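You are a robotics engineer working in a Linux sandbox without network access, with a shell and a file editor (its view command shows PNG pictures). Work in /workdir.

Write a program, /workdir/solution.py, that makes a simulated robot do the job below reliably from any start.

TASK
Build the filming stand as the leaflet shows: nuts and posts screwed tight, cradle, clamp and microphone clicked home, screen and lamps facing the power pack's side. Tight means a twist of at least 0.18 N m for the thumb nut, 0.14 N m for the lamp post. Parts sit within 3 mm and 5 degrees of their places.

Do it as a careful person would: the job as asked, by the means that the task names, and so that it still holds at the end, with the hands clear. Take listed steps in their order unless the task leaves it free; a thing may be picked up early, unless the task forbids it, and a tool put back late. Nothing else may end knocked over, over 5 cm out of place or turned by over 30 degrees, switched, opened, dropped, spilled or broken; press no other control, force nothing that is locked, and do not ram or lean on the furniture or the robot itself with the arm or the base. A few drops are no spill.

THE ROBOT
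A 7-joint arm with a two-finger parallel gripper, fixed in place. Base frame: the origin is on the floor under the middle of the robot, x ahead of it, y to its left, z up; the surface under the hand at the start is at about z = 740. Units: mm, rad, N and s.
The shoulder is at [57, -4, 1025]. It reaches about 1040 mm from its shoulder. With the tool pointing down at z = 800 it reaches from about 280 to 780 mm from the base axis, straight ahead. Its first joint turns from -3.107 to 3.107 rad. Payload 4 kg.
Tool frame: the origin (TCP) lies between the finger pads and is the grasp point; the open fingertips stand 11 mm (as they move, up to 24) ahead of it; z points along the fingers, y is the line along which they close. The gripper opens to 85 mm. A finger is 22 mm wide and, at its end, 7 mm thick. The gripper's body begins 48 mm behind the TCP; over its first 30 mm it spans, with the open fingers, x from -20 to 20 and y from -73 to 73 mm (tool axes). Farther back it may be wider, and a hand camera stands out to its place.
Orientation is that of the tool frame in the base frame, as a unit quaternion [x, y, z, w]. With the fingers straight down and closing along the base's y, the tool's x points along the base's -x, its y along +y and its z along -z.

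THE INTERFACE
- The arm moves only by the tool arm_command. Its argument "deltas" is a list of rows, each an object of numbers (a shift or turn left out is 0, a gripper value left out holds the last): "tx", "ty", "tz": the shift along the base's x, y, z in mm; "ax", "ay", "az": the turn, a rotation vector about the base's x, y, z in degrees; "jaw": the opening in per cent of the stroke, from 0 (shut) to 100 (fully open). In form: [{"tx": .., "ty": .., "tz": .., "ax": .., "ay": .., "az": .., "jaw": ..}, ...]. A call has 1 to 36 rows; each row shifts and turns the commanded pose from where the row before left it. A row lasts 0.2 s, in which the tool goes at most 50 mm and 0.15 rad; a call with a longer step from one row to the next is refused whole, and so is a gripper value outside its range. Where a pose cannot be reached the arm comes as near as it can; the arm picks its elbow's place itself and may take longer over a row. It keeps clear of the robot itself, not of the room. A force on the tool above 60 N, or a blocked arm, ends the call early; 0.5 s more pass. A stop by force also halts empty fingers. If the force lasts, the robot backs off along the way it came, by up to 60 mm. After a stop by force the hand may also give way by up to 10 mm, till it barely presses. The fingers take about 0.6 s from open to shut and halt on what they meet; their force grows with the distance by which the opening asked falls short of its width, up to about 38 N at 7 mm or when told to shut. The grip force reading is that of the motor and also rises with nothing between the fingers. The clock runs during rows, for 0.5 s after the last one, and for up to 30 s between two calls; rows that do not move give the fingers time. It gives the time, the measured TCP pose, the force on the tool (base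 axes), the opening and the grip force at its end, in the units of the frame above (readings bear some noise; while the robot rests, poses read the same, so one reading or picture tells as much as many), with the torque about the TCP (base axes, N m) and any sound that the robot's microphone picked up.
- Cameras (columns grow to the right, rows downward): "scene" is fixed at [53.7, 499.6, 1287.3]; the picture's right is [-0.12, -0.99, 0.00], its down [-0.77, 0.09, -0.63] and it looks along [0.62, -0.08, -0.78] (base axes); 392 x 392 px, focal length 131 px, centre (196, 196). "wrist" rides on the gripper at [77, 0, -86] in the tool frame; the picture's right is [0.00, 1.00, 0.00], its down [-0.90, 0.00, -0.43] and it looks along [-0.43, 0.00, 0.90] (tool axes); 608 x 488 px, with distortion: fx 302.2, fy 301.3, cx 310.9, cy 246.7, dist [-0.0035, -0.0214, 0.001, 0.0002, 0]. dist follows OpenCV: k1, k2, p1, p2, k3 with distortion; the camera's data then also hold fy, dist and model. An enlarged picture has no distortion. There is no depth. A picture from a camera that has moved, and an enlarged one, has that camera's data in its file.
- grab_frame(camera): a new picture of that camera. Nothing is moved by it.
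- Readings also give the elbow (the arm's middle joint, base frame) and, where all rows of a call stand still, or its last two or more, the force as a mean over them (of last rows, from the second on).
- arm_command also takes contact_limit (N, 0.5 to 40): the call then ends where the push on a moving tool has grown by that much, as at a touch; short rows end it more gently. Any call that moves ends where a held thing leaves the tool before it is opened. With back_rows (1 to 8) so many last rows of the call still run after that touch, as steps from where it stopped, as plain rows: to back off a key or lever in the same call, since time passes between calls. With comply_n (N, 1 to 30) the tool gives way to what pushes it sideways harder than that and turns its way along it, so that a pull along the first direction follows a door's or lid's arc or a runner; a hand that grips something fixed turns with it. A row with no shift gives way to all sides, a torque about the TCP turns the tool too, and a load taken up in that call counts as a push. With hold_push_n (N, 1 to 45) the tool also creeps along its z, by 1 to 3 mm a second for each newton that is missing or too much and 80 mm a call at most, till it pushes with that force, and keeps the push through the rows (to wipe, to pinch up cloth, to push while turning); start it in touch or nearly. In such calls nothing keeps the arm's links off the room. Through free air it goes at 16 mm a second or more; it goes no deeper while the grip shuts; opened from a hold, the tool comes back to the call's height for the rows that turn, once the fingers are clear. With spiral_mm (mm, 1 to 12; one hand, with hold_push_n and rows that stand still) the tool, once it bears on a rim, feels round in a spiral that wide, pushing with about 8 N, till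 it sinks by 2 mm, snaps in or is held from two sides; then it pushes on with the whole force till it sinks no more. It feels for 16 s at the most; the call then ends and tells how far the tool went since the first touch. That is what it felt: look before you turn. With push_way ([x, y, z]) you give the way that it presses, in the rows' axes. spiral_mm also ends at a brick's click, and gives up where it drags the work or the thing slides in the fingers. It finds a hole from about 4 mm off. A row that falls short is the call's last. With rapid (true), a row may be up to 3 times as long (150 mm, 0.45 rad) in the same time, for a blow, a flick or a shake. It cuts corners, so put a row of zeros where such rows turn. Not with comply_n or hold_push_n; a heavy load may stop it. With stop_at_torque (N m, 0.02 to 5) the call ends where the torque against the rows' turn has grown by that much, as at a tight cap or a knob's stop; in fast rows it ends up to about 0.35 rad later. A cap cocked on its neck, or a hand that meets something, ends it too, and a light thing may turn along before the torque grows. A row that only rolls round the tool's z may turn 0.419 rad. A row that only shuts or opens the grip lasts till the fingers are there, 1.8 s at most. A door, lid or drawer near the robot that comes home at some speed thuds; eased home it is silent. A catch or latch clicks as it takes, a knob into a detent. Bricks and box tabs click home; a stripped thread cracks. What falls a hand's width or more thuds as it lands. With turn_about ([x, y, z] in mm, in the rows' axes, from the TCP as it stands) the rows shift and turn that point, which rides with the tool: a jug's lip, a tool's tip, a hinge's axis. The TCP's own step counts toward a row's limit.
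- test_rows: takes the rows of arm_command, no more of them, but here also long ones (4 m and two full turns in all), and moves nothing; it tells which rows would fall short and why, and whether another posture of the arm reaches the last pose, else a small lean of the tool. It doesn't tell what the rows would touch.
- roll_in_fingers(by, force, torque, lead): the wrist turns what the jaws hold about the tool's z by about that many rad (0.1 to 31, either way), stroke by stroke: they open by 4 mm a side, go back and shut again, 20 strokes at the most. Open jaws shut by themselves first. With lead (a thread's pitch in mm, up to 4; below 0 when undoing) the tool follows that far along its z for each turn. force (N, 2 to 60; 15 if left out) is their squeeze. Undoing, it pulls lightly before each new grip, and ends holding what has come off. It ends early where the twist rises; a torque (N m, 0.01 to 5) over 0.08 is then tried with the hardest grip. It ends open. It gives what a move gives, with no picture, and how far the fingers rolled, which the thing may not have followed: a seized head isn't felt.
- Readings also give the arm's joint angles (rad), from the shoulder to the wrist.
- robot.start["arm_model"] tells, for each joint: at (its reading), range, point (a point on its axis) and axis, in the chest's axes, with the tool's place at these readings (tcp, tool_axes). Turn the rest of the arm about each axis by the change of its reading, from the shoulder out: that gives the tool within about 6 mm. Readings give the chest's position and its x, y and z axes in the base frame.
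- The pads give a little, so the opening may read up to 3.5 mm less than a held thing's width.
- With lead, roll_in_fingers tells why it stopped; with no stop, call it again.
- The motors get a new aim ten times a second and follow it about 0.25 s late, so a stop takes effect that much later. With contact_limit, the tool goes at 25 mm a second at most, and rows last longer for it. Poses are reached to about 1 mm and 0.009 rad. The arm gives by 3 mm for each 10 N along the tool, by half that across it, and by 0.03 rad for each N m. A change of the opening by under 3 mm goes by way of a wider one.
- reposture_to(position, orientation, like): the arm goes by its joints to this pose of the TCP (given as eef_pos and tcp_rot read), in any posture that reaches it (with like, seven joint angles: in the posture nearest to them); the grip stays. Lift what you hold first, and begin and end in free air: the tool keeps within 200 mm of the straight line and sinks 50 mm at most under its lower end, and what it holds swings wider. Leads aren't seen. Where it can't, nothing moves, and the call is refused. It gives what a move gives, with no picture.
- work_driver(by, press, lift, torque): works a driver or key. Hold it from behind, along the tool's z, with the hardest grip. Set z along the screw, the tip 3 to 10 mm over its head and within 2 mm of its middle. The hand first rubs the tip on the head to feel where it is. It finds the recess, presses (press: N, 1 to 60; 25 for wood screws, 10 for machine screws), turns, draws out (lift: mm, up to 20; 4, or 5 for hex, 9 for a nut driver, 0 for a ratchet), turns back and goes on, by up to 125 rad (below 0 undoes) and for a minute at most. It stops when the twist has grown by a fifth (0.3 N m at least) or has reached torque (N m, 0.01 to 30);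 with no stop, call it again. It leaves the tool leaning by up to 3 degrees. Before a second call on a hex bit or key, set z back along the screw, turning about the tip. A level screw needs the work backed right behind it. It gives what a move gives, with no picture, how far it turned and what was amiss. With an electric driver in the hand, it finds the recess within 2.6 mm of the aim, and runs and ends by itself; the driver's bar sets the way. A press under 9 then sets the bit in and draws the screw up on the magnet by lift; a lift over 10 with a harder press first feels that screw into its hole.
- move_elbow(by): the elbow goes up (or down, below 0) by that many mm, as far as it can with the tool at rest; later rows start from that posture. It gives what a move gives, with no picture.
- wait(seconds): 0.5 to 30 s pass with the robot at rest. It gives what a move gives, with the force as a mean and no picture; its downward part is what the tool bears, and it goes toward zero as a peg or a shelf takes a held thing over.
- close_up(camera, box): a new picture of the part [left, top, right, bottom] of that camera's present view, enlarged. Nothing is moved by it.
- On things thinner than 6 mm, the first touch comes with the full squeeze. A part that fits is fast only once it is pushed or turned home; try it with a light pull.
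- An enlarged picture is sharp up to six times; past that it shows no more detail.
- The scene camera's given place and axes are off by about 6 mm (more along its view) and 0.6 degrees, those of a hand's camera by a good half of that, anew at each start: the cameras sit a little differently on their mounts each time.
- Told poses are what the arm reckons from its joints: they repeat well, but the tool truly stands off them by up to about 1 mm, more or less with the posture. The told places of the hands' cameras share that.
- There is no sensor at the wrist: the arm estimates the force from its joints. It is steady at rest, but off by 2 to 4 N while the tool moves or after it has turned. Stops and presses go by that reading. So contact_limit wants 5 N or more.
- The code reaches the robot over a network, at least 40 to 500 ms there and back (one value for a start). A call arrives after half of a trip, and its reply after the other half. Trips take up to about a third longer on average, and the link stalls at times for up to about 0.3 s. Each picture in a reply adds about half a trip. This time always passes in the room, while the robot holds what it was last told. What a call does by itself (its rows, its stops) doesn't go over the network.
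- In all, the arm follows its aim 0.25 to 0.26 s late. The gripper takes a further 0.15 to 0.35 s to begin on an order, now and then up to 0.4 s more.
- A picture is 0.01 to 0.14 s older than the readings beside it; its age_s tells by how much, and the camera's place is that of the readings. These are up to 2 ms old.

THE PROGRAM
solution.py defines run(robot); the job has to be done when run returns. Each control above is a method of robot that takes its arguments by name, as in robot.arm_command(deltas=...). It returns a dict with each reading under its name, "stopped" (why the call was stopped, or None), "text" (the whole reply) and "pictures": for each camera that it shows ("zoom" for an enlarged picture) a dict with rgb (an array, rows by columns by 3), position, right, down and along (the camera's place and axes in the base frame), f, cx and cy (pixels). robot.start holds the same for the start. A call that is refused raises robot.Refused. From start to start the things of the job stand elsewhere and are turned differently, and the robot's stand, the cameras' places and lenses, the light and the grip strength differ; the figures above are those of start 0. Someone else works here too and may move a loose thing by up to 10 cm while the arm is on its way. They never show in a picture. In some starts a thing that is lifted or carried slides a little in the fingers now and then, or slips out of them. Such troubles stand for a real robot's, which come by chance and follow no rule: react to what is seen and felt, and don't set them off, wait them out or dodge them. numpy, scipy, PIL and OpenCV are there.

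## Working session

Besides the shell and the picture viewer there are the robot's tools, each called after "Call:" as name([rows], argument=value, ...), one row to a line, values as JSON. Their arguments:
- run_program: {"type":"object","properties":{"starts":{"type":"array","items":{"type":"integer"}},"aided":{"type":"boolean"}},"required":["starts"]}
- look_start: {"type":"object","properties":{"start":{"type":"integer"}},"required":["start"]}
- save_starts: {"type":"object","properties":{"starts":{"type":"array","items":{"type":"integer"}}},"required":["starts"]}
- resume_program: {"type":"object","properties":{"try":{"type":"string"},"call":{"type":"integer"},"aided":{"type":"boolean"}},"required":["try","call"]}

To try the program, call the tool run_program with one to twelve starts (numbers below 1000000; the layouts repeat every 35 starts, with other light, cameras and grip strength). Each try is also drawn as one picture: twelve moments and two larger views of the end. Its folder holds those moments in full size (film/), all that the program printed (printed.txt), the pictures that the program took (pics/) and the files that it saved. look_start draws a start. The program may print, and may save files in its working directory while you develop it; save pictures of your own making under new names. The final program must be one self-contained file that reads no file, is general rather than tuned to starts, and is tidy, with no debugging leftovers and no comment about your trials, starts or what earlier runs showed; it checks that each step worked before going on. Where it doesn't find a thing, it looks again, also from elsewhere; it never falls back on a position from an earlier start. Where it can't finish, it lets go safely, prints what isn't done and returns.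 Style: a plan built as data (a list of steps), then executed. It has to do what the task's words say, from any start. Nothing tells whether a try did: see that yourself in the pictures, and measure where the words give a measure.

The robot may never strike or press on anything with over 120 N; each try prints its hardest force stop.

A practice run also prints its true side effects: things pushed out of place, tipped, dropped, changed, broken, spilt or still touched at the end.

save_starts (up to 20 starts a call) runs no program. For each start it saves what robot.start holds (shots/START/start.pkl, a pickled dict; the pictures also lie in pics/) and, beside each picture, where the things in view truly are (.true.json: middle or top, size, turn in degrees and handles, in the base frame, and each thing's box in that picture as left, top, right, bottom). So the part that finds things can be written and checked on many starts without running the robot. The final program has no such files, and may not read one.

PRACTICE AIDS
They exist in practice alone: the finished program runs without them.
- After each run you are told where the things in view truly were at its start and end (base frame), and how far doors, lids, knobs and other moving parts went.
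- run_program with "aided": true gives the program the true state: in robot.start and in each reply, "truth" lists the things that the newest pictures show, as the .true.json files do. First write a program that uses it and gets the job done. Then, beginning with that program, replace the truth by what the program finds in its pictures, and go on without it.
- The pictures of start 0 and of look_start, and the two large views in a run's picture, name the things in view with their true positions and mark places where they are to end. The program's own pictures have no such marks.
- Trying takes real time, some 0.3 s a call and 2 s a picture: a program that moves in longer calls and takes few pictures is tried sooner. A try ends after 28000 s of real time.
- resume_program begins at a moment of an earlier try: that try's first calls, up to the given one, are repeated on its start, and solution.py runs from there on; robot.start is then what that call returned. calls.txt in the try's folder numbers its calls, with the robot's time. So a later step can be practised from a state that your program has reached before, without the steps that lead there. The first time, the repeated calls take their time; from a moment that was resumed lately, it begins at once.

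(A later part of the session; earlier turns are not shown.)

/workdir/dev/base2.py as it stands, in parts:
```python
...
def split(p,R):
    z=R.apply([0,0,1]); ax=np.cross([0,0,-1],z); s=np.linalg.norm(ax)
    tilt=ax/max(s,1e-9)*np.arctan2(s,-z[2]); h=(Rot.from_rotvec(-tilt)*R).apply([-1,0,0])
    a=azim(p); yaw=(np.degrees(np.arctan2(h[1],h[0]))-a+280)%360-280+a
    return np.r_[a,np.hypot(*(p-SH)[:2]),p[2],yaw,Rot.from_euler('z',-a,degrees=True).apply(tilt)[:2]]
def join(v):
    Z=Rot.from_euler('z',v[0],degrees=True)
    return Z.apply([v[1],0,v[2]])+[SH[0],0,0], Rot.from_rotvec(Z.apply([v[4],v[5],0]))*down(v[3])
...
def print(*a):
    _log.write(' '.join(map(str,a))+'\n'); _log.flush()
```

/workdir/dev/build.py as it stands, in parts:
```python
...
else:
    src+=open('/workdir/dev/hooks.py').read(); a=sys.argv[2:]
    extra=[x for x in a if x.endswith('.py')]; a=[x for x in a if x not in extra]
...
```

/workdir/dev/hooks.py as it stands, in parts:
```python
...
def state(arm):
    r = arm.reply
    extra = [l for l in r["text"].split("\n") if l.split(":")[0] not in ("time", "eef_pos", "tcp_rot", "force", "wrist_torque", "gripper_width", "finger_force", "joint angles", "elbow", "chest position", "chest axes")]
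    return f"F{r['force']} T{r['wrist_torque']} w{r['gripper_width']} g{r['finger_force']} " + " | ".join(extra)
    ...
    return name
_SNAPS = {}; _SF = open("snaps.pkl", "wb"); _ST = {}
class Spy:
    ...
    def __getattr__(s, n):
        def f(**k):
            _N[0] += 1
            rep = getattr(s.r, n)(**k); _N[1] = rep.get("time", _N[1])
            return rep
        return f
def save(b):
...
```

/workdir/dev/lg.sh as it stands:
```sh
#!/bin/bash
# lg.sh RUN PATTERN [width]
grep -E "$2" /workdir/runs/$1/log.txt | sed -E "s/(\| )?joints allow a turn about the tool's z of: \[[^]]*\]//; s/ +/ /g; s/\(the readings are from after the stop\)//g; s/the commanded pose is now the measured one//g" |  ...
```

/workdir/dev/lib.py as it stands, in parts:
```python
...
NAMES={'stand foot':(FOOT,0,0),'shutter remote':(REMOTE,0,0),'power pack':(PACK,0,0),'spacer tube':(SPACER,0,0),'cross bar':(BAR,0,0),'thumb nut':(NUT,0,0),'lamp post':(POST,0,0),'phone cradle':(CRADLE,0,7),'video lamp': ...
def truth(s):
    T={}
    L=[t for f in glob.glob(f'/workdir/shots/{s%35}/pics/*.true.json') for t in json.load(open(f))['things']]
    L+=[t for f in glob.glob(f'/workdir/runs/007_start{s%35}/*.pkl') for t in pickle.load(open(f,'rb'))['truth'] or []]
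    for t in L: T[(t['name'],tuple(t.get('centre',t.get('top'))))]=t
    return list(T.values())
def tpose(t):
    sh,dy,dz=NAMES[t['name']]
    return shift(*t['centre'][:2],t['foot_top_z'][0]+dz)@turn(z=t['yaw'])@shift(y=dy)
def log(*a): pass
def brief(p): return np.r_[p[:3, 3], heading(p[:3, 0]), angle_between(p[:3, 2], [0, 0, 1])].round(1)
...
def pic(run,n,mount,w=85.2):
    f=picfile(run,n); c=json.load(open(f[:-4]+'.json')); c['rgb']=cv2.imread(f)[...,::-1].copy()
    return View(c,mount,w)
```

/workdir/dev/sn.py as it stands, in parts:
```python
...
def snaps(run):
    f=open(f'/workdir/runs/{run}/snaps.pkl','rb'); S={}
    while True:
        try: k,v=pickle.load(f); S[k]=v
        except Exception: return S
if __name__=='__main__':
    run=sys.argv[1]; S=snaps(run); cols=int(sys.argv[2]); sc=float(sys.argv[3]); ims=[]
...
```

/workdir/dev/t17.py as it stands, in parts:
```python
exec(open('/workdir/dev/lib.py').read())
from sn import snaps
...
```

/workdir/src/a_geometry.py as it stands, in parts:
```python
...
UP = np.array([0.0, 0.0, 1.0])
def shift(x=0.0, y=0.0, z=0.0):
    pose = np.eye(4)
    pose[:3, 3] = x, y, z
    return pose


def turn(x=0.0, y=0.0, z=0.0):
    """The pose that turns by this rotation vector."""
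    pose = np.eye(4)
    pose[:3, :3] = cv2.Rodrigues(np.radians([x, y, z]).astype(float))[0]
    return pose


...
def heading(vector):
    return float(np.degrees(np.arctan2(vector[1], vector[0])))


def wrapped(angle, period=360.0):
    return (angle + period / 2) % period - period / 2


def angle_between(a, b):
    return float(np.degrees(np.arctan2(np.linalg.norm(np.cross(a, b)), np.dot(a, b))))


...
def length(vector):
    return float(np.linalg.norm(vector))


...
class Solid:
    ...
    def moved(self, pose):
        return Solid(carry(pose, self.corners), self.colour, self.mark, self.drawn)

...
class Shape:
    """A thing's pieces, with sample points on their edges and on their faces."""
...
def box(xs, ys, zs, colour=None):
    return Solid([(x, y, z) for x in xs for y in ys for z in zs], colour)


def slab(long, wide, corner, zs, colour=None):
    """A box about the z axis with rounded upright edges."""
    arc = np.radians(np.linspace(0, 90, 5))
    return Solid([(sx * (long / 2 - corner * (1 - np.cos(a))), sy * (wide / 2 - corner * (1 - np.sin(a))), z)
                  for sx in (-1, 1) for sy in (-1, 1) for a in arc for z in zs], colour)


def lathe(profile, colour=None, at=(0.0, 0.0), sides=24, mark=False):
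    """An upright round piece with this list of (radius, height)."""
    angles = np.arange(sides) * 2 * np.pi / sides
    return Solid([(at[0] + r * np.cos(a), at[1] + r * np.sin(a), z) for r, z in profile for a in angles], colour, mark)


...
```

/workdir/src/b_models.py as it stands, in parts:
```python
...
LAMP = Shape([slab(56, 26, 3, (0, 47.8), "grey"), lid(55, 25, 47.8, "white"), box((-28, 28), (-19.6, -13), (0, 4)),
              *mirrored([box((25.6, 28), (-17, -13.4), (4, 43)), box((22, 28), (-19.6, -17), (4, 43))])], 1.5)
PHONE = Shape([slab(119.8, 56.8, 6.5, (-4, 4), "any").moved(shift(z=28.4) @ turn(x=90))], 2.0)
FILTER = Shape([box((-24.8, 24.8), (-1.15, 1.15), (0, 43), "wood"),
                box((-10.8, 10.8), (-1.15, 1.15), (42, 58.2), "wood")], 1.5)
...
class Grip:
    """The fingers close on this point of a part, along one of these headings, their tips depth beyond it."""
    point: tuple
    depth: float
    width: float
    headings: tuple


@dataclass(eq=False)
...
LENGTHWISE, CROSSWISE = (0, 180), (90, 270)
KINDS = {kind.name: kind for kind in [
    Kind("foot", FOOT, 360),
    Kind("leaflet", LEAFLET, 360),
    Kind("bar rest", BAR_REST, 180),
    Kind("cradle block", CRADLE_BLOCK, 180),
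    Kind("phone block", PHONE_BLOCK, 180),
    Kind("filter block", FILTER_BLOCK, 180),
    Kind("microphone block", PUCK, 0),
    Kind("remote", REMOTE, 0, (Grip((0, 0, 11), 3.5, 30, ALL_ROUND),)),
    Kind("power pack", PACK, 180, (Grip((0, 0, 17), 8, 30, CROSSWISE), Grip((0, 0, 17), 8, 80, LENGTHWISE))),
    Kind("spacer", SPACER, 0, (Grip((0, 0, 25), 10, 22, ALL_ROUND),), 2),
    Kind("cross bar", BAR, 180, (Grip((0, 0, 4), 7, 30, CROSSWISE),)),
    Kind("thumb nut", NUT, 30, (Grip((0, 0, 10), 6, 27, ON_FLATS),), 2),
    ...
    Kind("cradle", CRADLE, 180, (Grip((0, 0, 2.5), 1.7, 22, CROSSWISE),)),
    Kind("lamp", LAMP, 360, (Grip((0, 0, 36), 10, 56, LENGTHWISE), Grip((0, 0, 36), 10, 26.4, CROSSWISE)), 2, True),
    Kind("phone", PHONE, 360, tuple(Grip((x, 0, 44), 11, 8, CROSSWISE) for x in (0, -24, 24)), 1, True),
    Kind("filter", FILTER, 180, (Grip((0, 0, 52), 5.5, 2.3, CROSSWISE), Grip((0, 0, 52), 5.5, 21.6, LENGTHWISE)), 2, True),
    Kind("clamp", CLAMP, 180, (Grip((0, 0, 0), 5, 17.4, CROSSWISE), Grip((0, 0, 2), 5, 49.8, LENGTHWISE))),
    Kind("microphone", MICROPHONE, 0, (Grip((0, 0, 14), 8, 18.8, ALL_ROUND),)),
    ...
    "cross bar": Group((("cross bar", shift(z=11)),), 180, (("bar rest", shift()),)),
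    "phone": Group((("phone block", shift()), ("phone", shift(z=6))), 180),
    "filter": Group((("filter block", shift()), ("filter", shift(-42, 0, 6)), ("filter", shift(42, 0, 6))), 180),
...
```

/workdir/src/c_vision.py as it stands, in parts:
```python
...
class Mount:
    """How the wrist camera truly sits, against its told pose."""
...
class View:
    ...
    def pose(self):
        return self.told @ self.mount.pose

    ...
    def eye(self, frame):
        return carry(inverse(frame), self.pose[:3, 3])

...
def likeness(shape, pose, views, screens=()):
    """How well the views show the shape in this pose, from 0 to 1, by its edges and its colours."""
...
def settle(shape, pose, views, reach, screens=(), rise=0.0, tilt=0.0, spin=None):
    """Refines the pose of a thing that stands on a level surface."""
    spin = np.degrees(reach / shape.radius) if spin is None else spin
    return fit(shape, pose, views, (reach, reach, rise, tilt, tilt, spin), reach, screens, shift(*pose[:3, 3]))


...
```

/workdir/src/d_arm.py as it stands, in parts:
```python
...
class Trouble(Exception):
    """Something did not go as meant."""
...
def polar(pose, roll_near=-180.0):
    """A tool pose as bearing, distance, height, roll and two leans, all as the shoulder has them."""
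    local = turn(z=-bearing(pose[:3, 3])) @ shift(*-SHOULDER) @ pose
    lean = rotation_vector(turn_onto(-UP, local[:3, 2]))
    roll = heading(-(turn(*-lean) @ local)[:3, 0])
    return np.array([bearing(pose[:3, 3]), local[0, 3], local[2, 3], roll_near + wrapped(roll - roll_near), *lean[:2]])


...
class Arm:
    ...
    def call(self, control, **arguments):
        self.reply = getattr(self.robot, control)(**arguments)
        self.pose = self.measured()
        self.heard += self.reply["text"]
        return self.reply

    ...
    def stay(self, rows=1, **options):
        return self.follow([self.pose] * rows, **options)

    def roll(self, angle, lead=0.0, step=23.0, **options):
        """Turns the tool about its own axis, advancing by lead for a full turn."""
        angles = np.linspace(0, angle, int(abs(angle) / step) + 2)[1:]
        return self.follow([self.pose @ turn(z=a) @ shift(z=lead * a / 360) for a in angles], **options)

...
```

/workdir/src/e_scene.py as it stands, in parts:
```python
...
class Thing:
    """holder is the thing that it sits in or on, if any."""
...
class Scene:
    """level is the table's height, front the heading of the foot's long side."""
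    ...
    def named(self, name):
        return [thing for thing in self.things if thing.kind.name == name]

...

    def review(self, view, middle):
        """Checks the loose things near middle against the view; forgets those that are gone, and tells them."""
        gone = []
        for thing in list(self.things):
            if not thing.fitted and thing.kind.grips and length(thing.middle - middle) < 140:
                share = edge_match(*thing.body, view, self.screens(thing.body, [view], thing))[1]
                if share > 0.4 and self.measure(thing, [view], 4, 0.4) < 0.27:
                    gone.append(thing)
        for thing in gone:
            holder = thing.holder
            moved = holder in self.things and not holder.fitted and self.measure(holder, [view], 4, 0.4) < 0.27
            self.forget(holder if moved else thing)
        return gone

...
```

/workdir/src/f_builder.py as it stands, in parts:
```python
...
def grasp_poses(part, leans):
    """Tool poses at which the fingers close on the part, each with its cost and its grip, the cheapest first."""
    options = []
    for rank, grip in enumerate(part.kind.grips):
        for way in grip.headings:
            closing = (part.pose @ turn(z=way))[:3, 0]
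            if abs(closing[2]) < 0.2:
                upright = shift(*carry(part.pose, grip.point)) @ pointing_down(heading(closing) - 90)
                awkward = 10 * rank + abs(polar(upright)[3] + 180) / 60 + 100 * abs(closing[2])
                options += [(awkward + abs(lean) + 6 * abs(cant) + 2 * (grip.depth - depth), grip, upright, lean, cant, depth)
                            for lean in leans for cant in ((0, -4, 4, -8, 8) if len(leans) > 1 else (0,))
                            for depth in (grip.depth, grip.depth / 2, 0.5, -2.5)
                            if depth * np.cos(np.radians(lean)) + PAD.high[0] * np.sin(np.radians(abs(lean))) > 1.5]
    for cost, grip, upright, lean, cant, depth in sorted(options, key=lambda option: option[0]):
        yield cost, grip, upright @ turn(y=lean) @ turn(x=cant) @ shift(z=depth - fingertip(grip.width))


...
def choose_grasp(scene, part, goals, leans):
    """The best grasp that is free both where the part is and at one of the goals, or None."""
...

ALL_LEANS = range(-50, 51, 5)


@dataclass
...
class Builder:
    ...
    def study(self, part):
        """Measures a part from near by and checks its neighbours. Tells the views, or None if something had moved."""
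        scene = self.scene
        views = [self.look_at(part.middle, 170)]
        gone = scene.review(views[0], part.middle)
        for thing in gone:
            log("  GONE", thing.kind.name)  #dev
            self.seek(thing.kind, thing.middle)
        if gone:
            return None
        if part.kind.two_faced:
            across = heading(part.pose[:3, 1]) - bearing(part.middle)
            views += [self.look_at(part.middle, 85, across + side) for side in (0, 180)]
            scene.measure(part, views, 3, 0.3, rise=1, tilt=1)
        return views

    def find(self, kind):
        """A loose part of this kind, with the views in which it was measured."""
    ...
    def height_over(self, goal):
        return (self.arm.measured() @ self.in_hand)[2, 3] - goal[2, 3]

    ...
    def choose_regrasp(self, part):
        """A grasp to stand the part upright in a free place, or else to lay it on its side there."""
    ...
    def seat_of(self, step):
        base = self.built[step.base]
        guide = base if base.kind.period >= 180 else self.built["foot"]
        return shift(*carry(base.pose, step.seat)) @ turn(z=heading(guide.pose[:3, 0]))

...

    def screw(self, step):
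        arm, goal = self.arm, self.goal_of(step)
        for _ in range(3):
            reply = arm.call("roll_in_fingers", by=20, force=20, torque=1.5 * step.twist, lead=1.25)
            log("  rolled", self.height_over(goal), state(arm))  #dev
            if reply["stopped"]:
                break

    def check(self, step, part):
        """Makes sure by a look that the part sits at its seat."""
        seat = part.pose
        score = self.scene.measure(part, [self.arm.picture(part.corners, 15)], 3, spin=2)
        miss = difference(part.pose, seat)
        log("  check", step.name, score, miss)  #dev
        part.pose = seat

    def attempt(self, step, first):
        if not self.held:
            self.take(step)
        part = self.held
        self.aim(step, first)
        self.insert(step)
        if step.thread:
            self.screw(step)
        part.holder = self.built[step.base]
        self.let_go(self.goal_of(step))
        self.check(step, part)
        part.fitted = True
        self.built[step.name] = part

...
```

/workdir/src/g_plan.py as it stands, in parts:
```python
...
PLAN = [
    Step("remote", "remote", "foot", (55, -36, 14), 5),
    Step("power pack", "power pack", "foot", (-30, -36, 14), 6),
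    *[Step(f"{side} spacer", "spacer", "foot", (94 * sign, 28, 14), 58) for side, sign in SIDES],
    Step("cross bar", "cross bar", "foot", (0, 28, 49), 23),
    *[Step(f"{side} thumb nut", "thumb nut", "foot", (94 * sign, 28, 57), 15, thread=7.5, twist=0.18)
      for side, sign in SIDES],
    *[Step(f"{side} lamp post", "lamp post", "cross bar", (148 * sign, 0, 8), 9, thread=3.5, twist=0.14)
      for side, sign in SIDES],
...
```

View /workdir/pics/m.png

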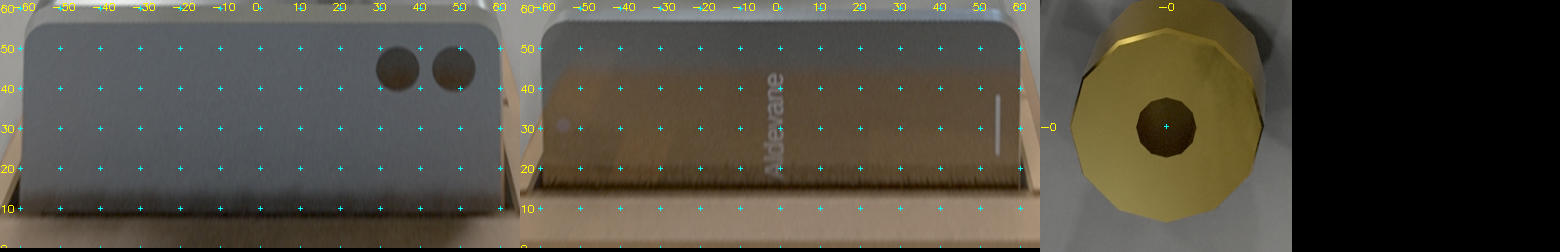

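```bash
cd /workdir && export OMP_NUM_THREADS=1 OPENBLAS_NUM_THREADS=1; python3 - <<'E'
s=open('src/b_models.py').read()
a=s.index('PHONE = '); b=s.index('FILTER = ')
s=s[:a]+'''PHONE = Shape([piece.moved(shift(z=28.4) @ turn(x=90)) for piece in (
    slab(119.8, 56.8, 6.5, (-4, 4), "any"), box((-2.8, 0.8), (-12, 14), (4, 4.1)), box((53.5, 55.1), (-7, 8), (4, 4.1)),
    *[lathe([(5.4, -4.5), (5.4, -4.4)], at=(x, 15.4)) for x in (-34.2, -48.2)])], 2.0)
'''+s[b:]
s=s.replace('''("phone", shift(z=6))), 180)''','''("phone", shift(z=6))), 360)''')
open('src/b_models.py','w').write(s)
s=open('src/e_scene.py').read()
s=s.replace('''    def review(''','''    def tell_front(self, thing, views):
        """Turns the thing's pose round if the views show its marks on the other side."""
        screens = self.screens(thing.body, views, thing)
        poses = [settle(thing.kind.shape, thing.pose @ turn(z=angle), views, 2, screens) for angle in (0, 180)]
        log("   front", thing.kind.name, [round(likeness(thing.kind.shape, pose, views, screens), 2) for pose in poses], brief(poses[0]))  #dev
        thing.pose = max(poses, key=lambda pose: likeness(thing.kind.shape, pose, views, screens))

    def review(''')
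open('src/e_scene.py','w').write(s)
s=open('src/f_builder.py').read()
s=s.replace('''rise=1, tilt=1)
''','''rise=1, tilt=1)
            if part.kind.period == 360:
                scene.tell_front(part, views[1:])
''')
a=s.index('    def screw('); b=s.index('    def check(')
s=s[:a]+'''    def run_down(self, step):
        """Spins the part most of the way down its thread, in long strokes with a light grip."""
        arm, width = self.arm, self.grasp.grip.width
        left = 360 * step.thread / PITCH - 100
        for _ in range(12):
            begin = polar(arm.pose)[3]
            arm.roll(min(left, begin + 337), PITCH, stop_at_torque=0.3)
            left -= begin - polar(arm.pose)[3]
            log("  stroke", left, self.height_over(self.seat_of(step)), state(arm))  #dev
            arm.stay(opening=width + 9)
            arm.roll(-30 * int(((-22 if left > 20 else -90) - polar(arm.pose)[3]) / 30))
            if left <= 20:
                return
            arm.stay(opening=width - 5)

    def tighten(self, step):
        """Turns the part on till its twist stops the wrist, then firms it up by as much as that reading may err."""
        def stops(by, torque):
            reply = self.arm.call("roll_in_fingers", by=by, force=25, torque=torque, lead=PITCH)
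            log("  rolled", by, torque, self.height_over(self.seat_of(step)), state(self.arm))  #dev
            return "torque asked" in reply["text"]

        stopped = 0
        for _ in range(6):
            if stops(1 if stopped % 2 else 8, step.twist + 0.05):
                stopped += 1
                if stops(0.7, step.twist + 0.15) or stopped == 2:
                    return
            else:
                stopped = 0
        raise Trouble(f"the {step.kind} does not get tight")

'''+s[b:]
s=s.replace('''            self.screw(step)
''','''            self.run_down(step)
            self.tighten(step)
''').replace('''ALL_LEANS = range(-50, 51, 5)
''','''ALL_LEANS = range(-50, 51, 5)
PITCH = 1.25
''')
open('src/f_builder.py','w').write(s)
s=open('src/g_plan.py').read()
s=s.replace("thread=3.5","thread=3.7")
open('src/g_plan.py','w').write(s)
E
cat > dev/t18.py <<'E'
exec(open('/workdir/dev/lib.py').read())
from sn import snaps
S=snaps('011_start7'); m=Mount(); m.pose=S['v142a'][2]
for name,sh,ns in (('v142a',PHONE,(138,141)),('v154a',LAMP,(150,153))):
    p=S[name][1]; scr=[(KINDS[a[0]].shape,b) for a,b in S[name][5] if a]; V=[pic('011_start7',n,m) for n in ns]
    for W in (V,V[:1],V[1:]): print([round(likeness(sh,settle(sh,p@turn(z=a),W,2,scr),W,scr),2) for a in (0,180)],brief(p))
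E
python3 dev/t18.py
cat > dev/t19.py <<'E'
exec(open('/workdir/dev/lib.py').read()); exec(open('src/g_plan.py').read())
KN={v[0]:k for k,v in NAMES.items()}; BY={KN[k.shape]:k for k in KINDS.values() if k.shape in KN}
def scene_of(s):
    b=Builder.__new__(Builder); b.scene=sc=Scene(); b.built={}; seen=[]
    for t in truth(s):
        if t['name'] in BY and not any(o.kind is BY[t['name']] and length(o.pose[:3,3]-tpose(t)[:3,3])<5 for o in sc.things): sc.things.append(Thing(BY[t['name']],tpose(t)))
    bar=sc.named('cross bar')[0]
    if not sc.named('foot'):
        yaw=-45 if abs(wrapped(heading(bar.pose[:3,0])+45,180))<22 else -90
        sc.things.append(Thing(KINDS['foot'],shift(*bar.pose[:2,3],740)@turn(z=yaw)@shift(y=-145)))
    for t in list(sc.things):
        h={'cross bar':'bar rest','phone':'phone block','cradle':'cradle block','microphone':'microphone block'}.get(t.kind.name)
        if h: t.holder=Thing(KINDS[h],shift(z=740-t.pose[2,3])@t.pose); sc.things.append(t.holder)
    F=sc.named('filter')
    if len(F)==2:
        h=Thing(KINDS['filter block'],shift(*(F[0].pose+F[1].pose)[:2,3]/2,740)@turn(z=heading(F[0].pose[:3,0]))); sc.things.append(h); F[0].holder=F[1].holder=h
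    b.built['foot']=sc.named('foot')[0]; b.built['foot'].fitted=True
    return b
if __name__=='__main__':
  for s in map(int,sys.argv[1:]):
    b=scene_of(s); sc=b.scene; out=[]; t00=time.time()
    for st in PLAN:
        k=KINDS[st.kind]; L=[p for p in sc.named(k.name) if not p.fitted]
        if L:
            p=L[0]; t0=time.time(); note=''
            for _ in range(2):
                g=choose_grasp(sc,p,[b.seat_of(st)@t for t in k.twins],[0] if st.thread else ALL_LEANS)
                if g: break
                try: g2=b.choose_regrasp(p); note+=f'regrasp{angle_between((p.pose@g2.hold)[:3,2],-UP):.0f} '; p.pose=g2.goal; p.holder=None
                except Trouble as e: note+='FAIL '; break
            if g:
                a=angle_between((p.pose@g.hold)[:3,2],-UP); c=abs(90-angle_between((p.pose@g.hold)[:3,1],UP))
                if a>1 or g.grip is not k.grips[0]: note+=f'lean{a:.0f}'+(f' cant{c:.0f}' if c>1 else '')+(f' g{k.grips.index(g.grip)}' if g.grip is not k.grips[0] else '')
            if note or not g: out.append(f'{k.name}:{note}{"" if g else " NONE"}'+(f'({time.time()-t0:.0f}s)' if time.time()-t0>4 else ''))
        else: p=Thing(k,np.eye(4)); sc.things.append(p)
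        p.pose=b.seat_of(st); p.fitted=True; p.holder=b.built[st.base]; b.built[st.name]=p
    print(s,f'{time.time()-t00:.0f}s',' | '.join(out),flush=True)
E
(timeout 550 python3 dev/t19.py $(seq 0 2 34) > /tmp/a.txt 2>&1 &  timeout 550 python3 dev/t19.py $(seq 1 2 34) > /tmp/b.txt 2>&1; wait); sort -n /tmp/a.txt /tmp/b.txt
```

```text
[0.68, 0.82] [313.2 650.4 745.  129.5   1.2]
[0.67, 0.78] [313.2 650.4 745.  129.5   1.2]
[0.7, 0.84] [313.2 650.4 745.  129.5   1.2]
[0.64, 0.42] [530.8 135.2 739.5 -11.3   0.3]
[0.54, 0.48] [530.8 135.2 739.5 -11.3   0.3]
[0.74, 0.35] [530.8 135.2 739.5 -11.3   0.3]
0 2s lamp post:regrasp15  | windscreen:lean5
1 2s lamp:lean10 g1 | filter:lean10 g1 | filter:lean15 g1 | phone:lean20
2 1s lamp:lean10 | filter:lean5 g1 | filter:lean10 g1 | phone:lean15
3 1s remote:lean10 | cradle:lean5 | phone:lean40 cant3 | clamp:lean25
4 1s filter:lean15 | filter:lean30 | phone:lean6 cant4
5 1s power pack:lean25 | lamp:lean15 | lamp:lean0 g1 | filter:lean10
6 1s 
7 1s 
8 1s lamp post:regrasp15  | filter:lean10 | phone:lean5
9 3s spacer:lean5 | lamp post:regrasp5  | lamp:lean20 g1 | filter:lean10 g1 | filter:lean15 g1 | phone:lean5 | windscreen:lean10
10 3s remote:lean15 | lamp:lean0 g1 | filter:lean10 | clamp:lean10
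11 1s clamp:lean5 | windscreen:lean10
12 1s filter:lean5 | filter:lean10 g1
13 1s spacer:lean25 | phone:lean10
14 1s power pack:lean20 | lamp:lean15 | phone:lean25
15 1s lamp:lean20 g1 | filter:lean5 | phone:lean15
16 1s phone:lean25
17 1s spacer:lean5 | lamp:lean10
18 1s spacer:lean5 | lamp:lean5
19 2s 
20 1s power pack:lean0 g1 | lamp:lean5 g1 | phone:lean4 cant4
21 1s power pack:lean5 g1 | cradle:lean5 | phone:lean25
22 1s thumb nut:regrasp15  | phone:lean10
23 1s lamp:lean5 | filter:lean5 | phone:lean10
24 1s filter:lean15
25 1s remote:lean5 | filter:lean25 g1 | filter:lean20 g1 | phone:lean26 cant7
26 1s spacer:lean5 | lamp:lean20 g1
27 1s lamp post:regrasp5  | lamp:lean0 g1
28 1s filter:lean5 | filter:lean5 g1 | phone:lean25
29 3s lamp post:regrasp10 
30 1s lamp post:regrasp10  | lamp:lean10 g1 | phone:lean10
31 1s filter:lean10 g1 | filter:lean15 g1 | phone:lean30 cant3
32 10s remote:lean30(9s) | lamp post:regrasp15  | lamp:lean0 g1 | filter:lean10 | filter:lean20 g1
33 1s 
34 1s lamp post:regrasp5  | lamp:lean5 | phone:lean40
```

```bash
cd /workdir && python3 - <<'E'
s=open('src/b_models.py').read()
s=s.replace('''    headings: tuple
''','''    headings: tuple
    cost: float = 0.0
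''').replace("80, LENGTHWISE)","80, LENGTHWISE, 20)").replace("26.4, CROSSWISE)","26.4, CROSSWISE, 12)").replace("11, 8, CROSSWISE)","11, 8, CROSSWISE, abs(x) / 2)").replace("21.6, LENGTHWISE)","21.6, LENGTHWISE, 35)").replace("49.8, LENGTHWISE)","49.8, LENGTHWISE, 20)")
open('src/b_models.py','w').write(s)
s=open('src/f_builder.py').read()
s=s.replace("for rank, grip in enumerate(part.kind.grips):","for grip in part.kind.grips:").replace("10 * rank +","grip.cost +")
open('src/f_builder.py','w').write(s)
s=open('dev/hooks.py').read()
s=s.replace('''            return rep
''','''            if rep.get("truth"): _pk.dump((_N[0], rep["truth"]), _TF); _TF.flush()
            for l in rep["text"].split("\\n"):
                if l.startswith("heard") and "snap" not in l or l.startswith("stopped") and not any(w in l for w in ("as much as was asked", "torque", "sank")): log("NOTE", n, l)
            return rep
''').replace('_SNAPS = {};','_TF = open("truth.pkl", "wb"); _SNAPS = {};')
open('dev/hooks.py','w').write(s)
s=open('dev/lg.sh').read()
s=s.replace("s/ +/ /g;","s/ +/ /g; s/; the commanded pose now lies on the row's line, as far along as the tool got//; s/the force on the tool changed by as much as was asked/force/; s/mean force: \\[[^]]*\\]//;")
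open('dev/lg.sh','w').write(s)
E
python3 dev/build.py dev; python3 -m pyflakes solution.py 2>/dev/null | head
```

```text
(no output)
```

Call:
run_program(starts=[1,3,19,32], aided=true)

```text
start 1: the program ran to its end; ended at 919 s after 322 calls; force stops 0; side effects: live bar is still touched; live lamp is still touched; picture: runs/013_start1/film.png
truly, at the start (base frame, mm): cross bar middle [600.0, 481.0, 759.0], turned -42.0 degrees; video lamp middle [642.0, 320.0, 764.0], turned 22.0 degrees; warm filter middle [772.0, 308.0, 775.0], turned -66.0 degrees; spacer tube middle [147.0, 688.0, 757.0], turned 80.0 degrees; video lamp middle [706.0, 147.0, 764.0], turned -34.0 degrees; warm filter middle [807.0, 232.0, 775.0], turned -66.0 degrees; filming phone middle [399.0, 695.0, 774.0], turned -59.0 degrees; foam windscreen middle [226.0, 396.0, 755.0], turned 123.0 degrees; power pack middle [626.0, 199.0, 752.0], turned -127.0 degrees; shutter remote middle [459.0, 236.0, 747.0], turned -148.0 degrees; thumb nut middle [343.0, 514.0, 747.0], turned -87.0 degrees; lamp post middle [623.0, 91.0, 768.0], turned -117.0 degrees; thumb nut middle [189.0, 550.0, 747.0], turned 49.0 degrees; lamp post middle [547.0, 232.0, 768.0], turned -136.0 degrees; phone cradle middle [323.0, 646.0, 778.0], turned 138.0 degrees; top clamp middle [342.0, 323.0, 751.0], turned 111.0 degrees
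truly, at the end (base frame, mm): cross bar middle [497.0, 407.0, 802.0], turned 130.0 degrees; spacer tube middle [437.0, 479.0, 772.0], turned 76.0 degrees; video lamp middle [609.0, 300.0, 772.0], turned 22.0 degrees; spacer tube middle [557.0, 335.0, 780.0], turned 28.0 degrees; video lamp middle [706.0, 147.0, 764.0], turned -34.0 degrees; filming phone middle [399.0, 695.0, 774.0], turned -59.0 degrees; foam windscreen middle [226.0, 396.0, 755.0], turned 123.0 degrees; power pack middle [429.0, 389.0, 769.0], turned -50.0 degrees; thumb nut middle [556.0, 336.0, 813.0], turned -118.0 degrees; lamp post middle [590.0, 294.0, 835.0], turned -140.0 degrees; phone cradle middle [496.0, 408.0, 820.0], turned 129.0 degrees; stand foot middle [476.0, 389.0, 780.0], turned -50.0 degrees; bar rest middle [600.0, 481.0, 745.0], turned 48.0 degrees; filter block middle [790.0, 270.0, 750.0], turned -66.0 degrees; leaflet middle [636.0, 703.0, 873.0], turned -43.0 degrees; microphone block middle [280.0, 541.0, 747.0], turned -66.0 degrees
Not done: left lamp, right lamp, left filter, right filter, phone, clamp, microphone, windscreen (the lamp is caught)

start 3: the program ran to its end; ended at 1263 s after 481 calls; force stops 0; side effects: none; picture: runs/013_start3/film.png
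truly, at the start (base frame, mm): cross bar middle [471.0, 557.0, 759.0], turned -41.0 degrees; spacer tube middle [57.0, 593.0, 757.0], turned 133.0 degrees; video lamp middle [524.0, 250.0, 764.0], turned -132.0 degrees; spacer tube middle [234.0, 346.0, 757.0], turned 122.0 degrees; video lamp middle [624.0, 250.0, 764.0], turned 59.0 degrees; filming phone middle [252.0, 803.0, 774.0], turned -43.0 degrees; foam windscreen middle [13.0, 643.0, 755.0], turned -38.0 degrees; power pack middle [495.0, 349.0, 752.0], turned -146.0 degrees; shutter remote middle [720.0, 401.0, 747.0], turned -131.0 degrees; thumb nut middle [184.0, 532.0, 747.0], turned -47.0 degrees; lamp post middle [247.0, 409.0, 768.0], turned 104.0 degrees; thumb nut middle [192.0, 451.0, 747.0], turned 74.0 degrees; lamp post middle [436.0, 264.0, 768.0], turned 63.0 degrees; phone cradle middle [185.0, 725.0, 771.0], turned -41.0 degrees; top clamp middle [111.0, 840.0, 751.0], turned -120.0 degrees; microphone middle [148.0, 597.0, 769.0], turned -24.0 degrees
truly, at the end (base frame, mm): cross bar middle [360.0, 488.0, 797.0], turned -45.0 degrees; spacer tube middle [294.0, 554.0, 771.0], turned 119.0 degrees; video lamp middle [462.0, 381.0, 866.0], turned -46.0 degrees; warm filter middle [454.0, 373.0, 875.0], turned 135.0 degrees; spacer tube middle [427.0, 422.0, 771.0], turned 129.0 degrees; video lamp middle [253.0, 590.0, 866.0], turned -45.0 degrees; warm filter middle [244.0, 581.0, 875.0], turned 135.0 degrees; filming phone middle [360.0, 488.0, 830.0], turned -45.0 degrees; foam windscreen middle [359.0, 487.0, 912.0], turned -54.0 degrees; power pack middle [294.0, 464.0, 766.0], turned -45.0 degrees; shutter remote middle [354.0, 404.0, 761.0], turned -104.0 degrees; thumb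 nut middle [427.0, 421.0, 804.0], turned -78.0 degrees; lamp post middle [255.0, 592.0, 825.0], turned 135.0 degrees; thumb nut middle [294.0, 555.0, 804.0], turned 21.0 degrees; lamp post middle [465.0, 383.0, 825.0], turned 75.0 degrees; phone cradle middle [360.0, 488.0, 816.0], turned -45.0 degrees

start 19: the program ran to its end; ended at 1048 s after 469 calls; force stops 0; side effects: none; picture: runs/013_start19/film.png
truly, at the start (base frame, mm): cross bar middle [601.0, 29.0, 759.0], turned -95.0 degrees; spacer tube middle [377.0, 343.0, 757.0], turned -40.0 degrees; video lamp middle [308.0, -127.0, 764.0], turned 67.0 degrees; warm filter middle [608.0, -254.0, 775.0], turned -108.0 degrees; spacer tube middle [349.0, 83.0, 757.0], turned 116.0 degrees; video lamp middle [417.0, -192.0, 764.0], turned -67.0 degrees; warm filter middle [582.0, -334.0, 775.0], turned -108.0 degrees; filming phone middle [607.0, 360.0, 774.0], turned -94.0 degrees; foam windscreen middle [427.0, 385.0, 755.0], turned -65.0 degrees; power pack middle [319.0, -293.0, 752.0], turned 159.0 degrees; shutter remote middle [353.0, 31.0, 747.0], turned 90.0 degrees; thumb nut middle [527.0, 439.0, 747.0], turned 45.0 degrees; lamp post middle [445.0, -331.0, 768.0], turned -62.0 degrees; thumb nut middle [322.0, 354.0, 747.0], turned -176.0 degrees; lamp post middle [740.0, -176.0, 768.0], turned 116.0 degrees; phone cradle middle [524.0, 279.0, 771.0], turned -85.0 degrees
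truly, at the end (base frame, mm): cross bar middle [499.0, 40.0, 797.0], turned -90.0 degrees; spacer tube middle [500.0, -53.0, 771.0], turned -157.0 degrees; video lamp middle [495.0, 188.0, 866.0], turned -90.0 degrees; warm filter middle [483.0, 188.0, 875.0], turned 89.0 degrees; spacer tube middle [498.0, 134.0, 771.0], turned 134.0 degrees; video lamp middle [496.0, -107.0, 866.0], turned -91.0 degrees; warm filter middle [485.0, -107.0, 875.0], turned -91.0 degrees; filming phone middle [499.0, 40.0, 830.0], turned -90.0 degrees; foam windscreen middle [500.0, 40.0, 912.0], turned -96.0 degrees; power pack middle [435.0, 70.0, 766.0], turned -89.0 degrees; shutter remote middle [436.0, -15.0, 761.0], turned 151.0 degrees; thumb nut middle [500.0, -53.0, 804.0], turned -28.0 degrees; lamp post middle [499.0, 188.0, 825.0], turned 32.0 degrees; thumb nut middle [498.0, 134.0, 804.0], turned 128.0 degrees; lamp post middle [500.0, -108.0, 825.0], turned 121.0 degrees; phone cradle middle [499.0, 40.0, 816.0], turned -90.0 degrees

start 32: the program ran to its end; ended at 1120 s after 482 calls; force stops 0; side effects: none; picture: runs/013_start32/film.png
truly, at the start (base frame, mm): cross bar middle [575.0, 422.0, 759.0], turned -40.0 degrees; spacer tube middle [494.0, 100.0, 757.0], turned -176.0 degrees; video lamp middle [670.0, 191.0, 764.0], turned 168.0 degrees; warm filter middle [756.0, 264.0, 775.0], turned -34.0 degrees; spacer tube middle [239.0, 536.0, 757.0], turned 162.0 degrees; video lamp middle [751.0, 55.0, 764.0], turned 166.0 degrees; warm filter middle [825.0, 216.0, 775.0], turned -34.0 degrees; filming phone middle [395.0, 602.0, 774.0], turned -46.0 degrees; foam windscreen middle [113.0, 538.0, 755.0], turned 78.0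 degrees; power pack middle [602.0, 82.0, 752.0], turned -113.0 degrees; shutter remote middle [836.0, 394.0, 747.0], turned 53.0 degrees; thumb nut middle [258.0, 448.0, 747.0], turned -176.0 degrees; lamp post middle [701.0, 125.0, 768.0], turned -123.0 degrees; thumb nut middle [179.0, 450.0, 747.0], turned -78.0 degrees; lamp post middle [856.0, 104.0, 768.0], turned 119.0 degrees; phone cradle middle [326.0, 548.0, 771.0], turned -46.0 degrees
truly, at the end (base frame, mm): cross bar middle [502.0, 347.0, 797.0], turned 135.0 degrees; spacer tube middle [435.0, 413.0, 771.0], turned -132.0 degrees; video lamp middle [605.0, 240.0, 866.0], turned -46.0 degrees; warm filter middle [596.0, 232.0, 875.0], turned -45.0 degrees; spacer tube middle [569.0, 280.0, 771.0], turned 133.0 degrees; video lamp middle [396.0, 449.0, 866.0], turned -45.0 degrees; warm filter middle [388.0, 441.0, 875.0], turned 135.0 degrees; filming phone middle [503.0, 347.0, 830.0], turned -45.0 degrees; foam windscreen middle [503.0, 347.0, 912.0], turned 34.0 degrees; power pack middle [436.0, 322.0, 766.0], turned -45.0 degrees; shutter remote middle [496.0, 262.0, 761.0], turned 54.0 degrees; thumb nut middle [436.0, 413.0, 804.0], turned 148.0 degrees; lamp post middle [607.0, 242.0, 825.0], turned -46.0 degrees; thumb nut middle [568.0, 280.0, 804.0], turned -152.0 degrees; lamp post middle [398.0, 452.0, 825.0], turned -135.0 degrees; phone cradle middle [502.0, 347.0, 816.0], turned -45.0 degrees
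```

```bash
cd /workdir; for r in runs/013*; do r=${r#runs/}; echo == $r; dev/lg.sh $r "TROUBLE|NOTE|GONE|SLID|mount|spiral|blocked" 200 | head -30; dev/lg.sh $r "STEP|SAVED" | tail -2; tail -4 runs/$r/printed.txt | cut -c1-300; done
```

```text
== 013_start1
[10 17] mount [-0.93 -2.07 2.43 0.08 0.06 0.02] foot [482.3 396.4 739.6 -45. 0. ] 0.85 [0.84, 0.75, 0.83, 0.83]
[126 300] spiral [ 0.26 0.51 6.24 0.94 -0.58 -1.52] F[-4.2, -2.7, 6.4] T[-0.26, -0.02, -0.22] w26.1 g36.1  | the tool went since the first touch: [-0.2, -0.3, -0.8]
[135 333] stroke 1524.79 -0.65 F[-0.4, -1.5, 2.4] T[-0.09, 0.12, 0.17] w28.1 g21.1 | stopped in row 4: the torque grew by the amount asked; 
[151 382] stroke 590.77 -4.25 F[-0.7, 1.4, 3.7] T[-0.32, -0.21, 0.17] w27.5 g20.1 | stopped in row 3: the torque grew by the amount asked; 
[155 390] stroke 509.40 -4.35 F[-0.7, 0.5, 1.9] T[-0.06, 0.1, 0.13] w27.5 g20.3 | stopped in row 4: the torque grew by the amount asked; 
[209 576] stroke 210.21 -1.91 F[-0.1, 3.9, 3.0] T[-0.56, -0.17, 0.21] w25.5 g14.0 | stopped in row 10: the torque grew by the amount asked; 
[317 908] TROUBLE the lamp is caught
[318 910] NOTE arm_command stopped in row 5: the arm was blocked; 
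[318 910] lifted stopped in row 5: the arm was blocked;  F[3.4, -0.7, -9.3] T[0.1, -0.17, 0.17] w26.1 g35.9 | stops so far: 1 | stopped in row 5: the arm was blocked; 
[318 910] TROUBLE the lamp is caught
[319 912] TROUBLE the lamp is caught
[320 914] NOTE arm_command stopped in row 5: the arm was blocked; 
[320 914] lifted stopped in row 5: the arm was blocked;  F[-2.8, -0.8, -11.1] T[0.17, -0.57, 0.07] w26.1 g36.4 | stops so far: 2 | stopped in row 5: the arm was blocked; 
[320 914] TROUBLE the lamp is caught
[321 916] TROUBLE the lamp is caught
[322 919] NOTE arm_command stopped in row 5: the arm was blocked; 
[322 919] lifted stopped in row 5: the arm was blocked;  F[2.0, -2.2, -11.1] T[0.18, -0.49, -0.02] w26.1 g35.9 | stops so far: 3 | stopped in row 5: the arm was blocked; 
[322 919] TROUBLE the lamp is caught
[305 875] SAVED 305 real 1520 cpu 128
[305 875] STEP left lamp
Not done: left lamp, right lamp, left filter, right filter, phone, clamp, microphone, windscreen (the lamp is caught)
== 013_start19
[11 20] mount [ 1.63 -1.58 -0.04 -0.05 0.11 0.3 ] foot [471.1 40.5 739.4 -90.1 0. ] 0.84 [0.81, 0.74, 0.83, 0.84]
[88 168] hold SLID [-1.28 -0. 0.62 0. 0.63 -0. ] 0.61 0.76 v88a
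[139 270] stroke 1169.85 2.83 F[-1.5, 0.2, -1.6] T[-0.03, -0.29, 0.22] w27.6 g17.8 | stopped in row 8: the torque grew by the amount asked; 
[170 376] TROUBLE the fingers missed the thumb nut
[173 379] GONE thumb nut
[452 1022] STEP windscreen
[469 1048] SAVED 469 real 1684 cpu 144
== 013_start3
[10 19] mount [ 0.57 -0.46 -5.29 0.3 0.1 -0.06] foot [340.4 468.1 739.5 -45. 0. ] 0.84 [0.82, 0.79, 0.85, 0.85]
[170 438] NOTE arm_command stopped in row 7: the held thing left the tool; 
[170 438] TROUBLE the thumb nut has slipped out
[172 444] TROUBLE the arm stopped on its way (it fell short)
[204 504] stroke 1891.78 5.89 F[2.2, -1.0, -1.7] T[0.07, 0.28, 0.36] w26.1 g26.9 | stopped in row 8: the torque grew by the amount asked; 
[249 656] hold SLID [-1.86 -0.09 5.74 0.05 -1.01 -0.02] 0.40 0.74 v249a
[360 983] hold SLID [-0.63 -0.05 4.19 0.02 0.66 -0.01] 0.24 0.76 v360a
[464 1227] STEP windscreen
[481 1262] SAVED 481 real 1942 cpu 146
== 013_start32
[10 15] mount [ 0.28 0.2 1.67 -0.18 -0.03 -0.05] foot [484. 326.9 739.5 -45. 0. ] 0.83 [0.82, 0.81, 0.85, 0.85]
[192 429] spiral [-0.75 -0.14 6.73 -0.64 0.18 -0.21] F[0.3, -0.8, 0.6] T[0.04, 0.17, -0.04] w26.0 g23.8  | the tool went since the first touch: [-0.5, -0.5, -5.5] | stopped in row 8: it sank and bears
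[465 1091] STEP windscreen
[482 1120] SAVED 482 real 1731 cpu 150
```

```bash
cd /workdir && dev/lg.sh 013_start1 "STEP|lowered|stroke|rolled|check|lifted" 150 | sed -n '/STEP cross bar/,/STEP right lamp post/p' | cut -c1-135
```

```text
[94 215] STEP cross bar
[102 234] lifted None F[-1.1, 1.0, -2.2] T[-0.17, -0.23, 0.04] w29.9 g35.6 
[108 249] lowered True [ 0.55 -0.19 0.08 0.15 0.03 -0.14] F[0.5, -1.0, -1.2] T[0.12, 0.01, 0.12] w29.9 g36.0 | stopped in row 16: force
[111 253] check cross bar 0.83 [ 0.53 0.17 -0. -0. -0. -0.03]
[111 253] STEP left thumb nut
[119 272] lifted None F[-0.2, -1.3, -2.5] T[0.26, -0.17, -0.25] w26.1 g35.7 
[125 282] lowered True [ 1.23 1.96 14.94 0.26 -0.32 0.07] F[-0.8, 1.6, -0.4] T[-0.17, -0.17, -0.14] w26.1 g35.5 | stopped in row 9: for
[127 305] stroke 1896.68 5.07 F[-3.0, -4.8, 5.4] T[0.24, -0.09, 0.12] w25.5 g36.3 
[131 322] stroke 1596.68 -0.23 F[-3.0, 0.9, 0.0] T[-0.19, -0.09, 0.17] w26.7 g19.0 
[135 333] stroke 1524.79 -0.65 F[-0.4, -1.5, 2.4] T[-0.09, 0.12, 0.17] w28.1 g21.1 | stopped in row 4: the torque grew by the amount as
[139 343] stroke 1236.68 -2.13 F[-2.4, 3.2, 0.0] T[-0.26, -0.03, 0.0] w25.5 g14.5 
[143 357] stroke 936.68 -2.93 F[-4.0, 0.5, 1.0] T[-0.23, 0.14, 0.17] w26.1 g15.5 
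[147 372] stroke 636.68 -4.23 F[-5.3, 2.0, 3.2] T[-0.19, -0.02, -0.02] w27.3 g19.2 
[151 382] stroke 590.77 -4.25 F[-0.7, 1.4, 3.7] T[-0.32, -0.21, 0.17] w27.5 g20.1 | stopped in row 3: the torque grew by the amount ask
[155 390] stroke 509.40 -4.35 F[-0.7, 0.5, 1.9] T[-0.06, 0.1, 0.13] w27.5 g20.3 | stopped in row 4: the torque grew by the amount asked
[159 402] stroke 216.68 -4.44 F[-1.0, 1.1, 1.8] T[-0.12, 0.1, -0.02] w25.5 g14.1 
[163 415] stroke -0.00 -4.05 F[0.5, 0.9, 6.0] T[-0.53, 0.52, 0.05] w26.1 g16.1 
[166 436] rolled 8 0.23 -3.46 F[0.5, 4.5, 2.6] T[-0.7, 0.25, 0.01] w40.9 g0.0  | fingers rolled: 1.257 | strokes: 3 | stopped: the twis
[167 448] rolled 0.70 0.33 -3.46 F[0.2, 2.6, 2.1] T[-0.37, 0.29, 0.16] w38.9 g0.1  | fingers rolled: 0.017 | strokes: 2 | stopped: the 
[170 452] check left thumb nut 0.61 [ 0. 0.54 -0. 0. -0. -1.79]
[170 452] STEP right thumb nut
[178 468] lifted None F[0.5, -0.7, -2.4] T[0.19, 0.07, -0.1] w26.1 g36.1 
[184 480] lowered True [-0.06 -0.29 6.49 -0.03 0.23 -0.14] F[-0.6, 0.0, 1.8] T[0.06, -0.07, 0.21] w26.1 g35.6 | stopped in row 11: forc
[185 483] stroke 1907.71 5.69 F[3.2, 1.5, -5.6] T[0.13, -0.26, -0.23] w26.1 g35.9 
[189 499] stroke 1607.71 4.19 F[1.1, -1.4, -0.6] T[-0.11, 0.0, 0.09] w27.3 g19.4 
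[193 517] stroke 1307.71 3.19 F[3.0, -1.3, 2.7] T[-0.1, 0.36, 0.07] w27.5 g20.4 
[197 530] stroke 1007.71 1.90 F[2.4, 0.6, -0.2] T[-0.17, 0.11, -0.09] w25.5 g12.7 
[201 548] stroke 707.71 0.59 F[1.5, -0.9, 0.7] T[0.29, 0.18, -0.04] w27.3 g19.0 
[205 562] stroke 407.71 -0.71 F[2.5, 1.2, 2.3] T[-0.36, 0.26, -0.1] w27.5 g20.5 
[209 576] stroke 210.21 -1.91 F[-0.1, 3.9, 3.0] T[-0.56, -0.17, 0.21] w25.5 g14.0 | stopped in row 10: the torque grew by the amount as
[213 588] stroke -0.00 -2.41 F[-2.2, 1.5, 0.1] T[0.01, 0.09, 0.1] w27.3 g20.0 
[216 610] rolled 8 0.23 -2.71 F[-1.5, 2.0, 2.2] T[-0.46, -0.17, 0.1] w41.5 g0.0  | fingers rolled: 2.426 | strokes: 3 | stopped: the tw
[217 622] rolled 0.70 0.33 -2.71 F[-1.3, 3.0, 1.0] T[-0.38, -0.22, 0.1] w38.9 g0.2  | fingers rolled: 0.017 | strokes: 2 | stopped: the
[220 625] check right thumb nut 0.57 [ 0.37 0.12 -0. -0. -0. -1.83]
[220 625] STEP left lamp post
[228 642] lifted None F[-1.3, 0.1, -2.2] T[-0.17, -0.17, -0.18] w22.0 g35.5 
[234 652] lowered False [ 0.54 0.2 3.29 0.01 0.04 -0.27] F[0.1, 0.4, 6.1] T[-0.16, 0.41, 0.1] w22.0 g35.7 
[235 655] stroke 808.51 2.89 F[-1.5, -1.1, 2.5] T[0.4, -0.17, -0.19] w22.0 g35.5 
[239 670] stroke 508.51 -2.01 F[-0.7, 1.6, 1.1] T[0.05, -0.46, -0.04] w22.3 g17.9 
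[243 686] stroke 208.51 -3.11 F[-1.9, 0.2, 4.9] T[-0.1, -0.18, 0.1] w22.3 g17.7 
[247 698] stroke 0.00 -4.71 F[-1.7, 0.6, 2.0] T[0.0, 0.18, 0.11] w22.3 g17.7 
[250 719] rolled 8 0.19 -4.81 F[0.2, 1.8, 2.0] T[-0.4, -0.03, -0.08] w32.8 g0.1  | fingers rolled: 1.71 | strokes: 3 | stopped: the twi
[251 732] rolled 0.70 0.29 -4.81 F[0.6, 0.2, 0.5] T[-0.17, 0.16, -0.08] w33.1 g0.1  | fingers rolled: 0.017 | strokes: 2 | stopped: the
[254 735] check left lamp post 0.89 [ 0.09 -0.29 -0. 0. -0. 0.22]
[254 735] STEP right lamp post
```

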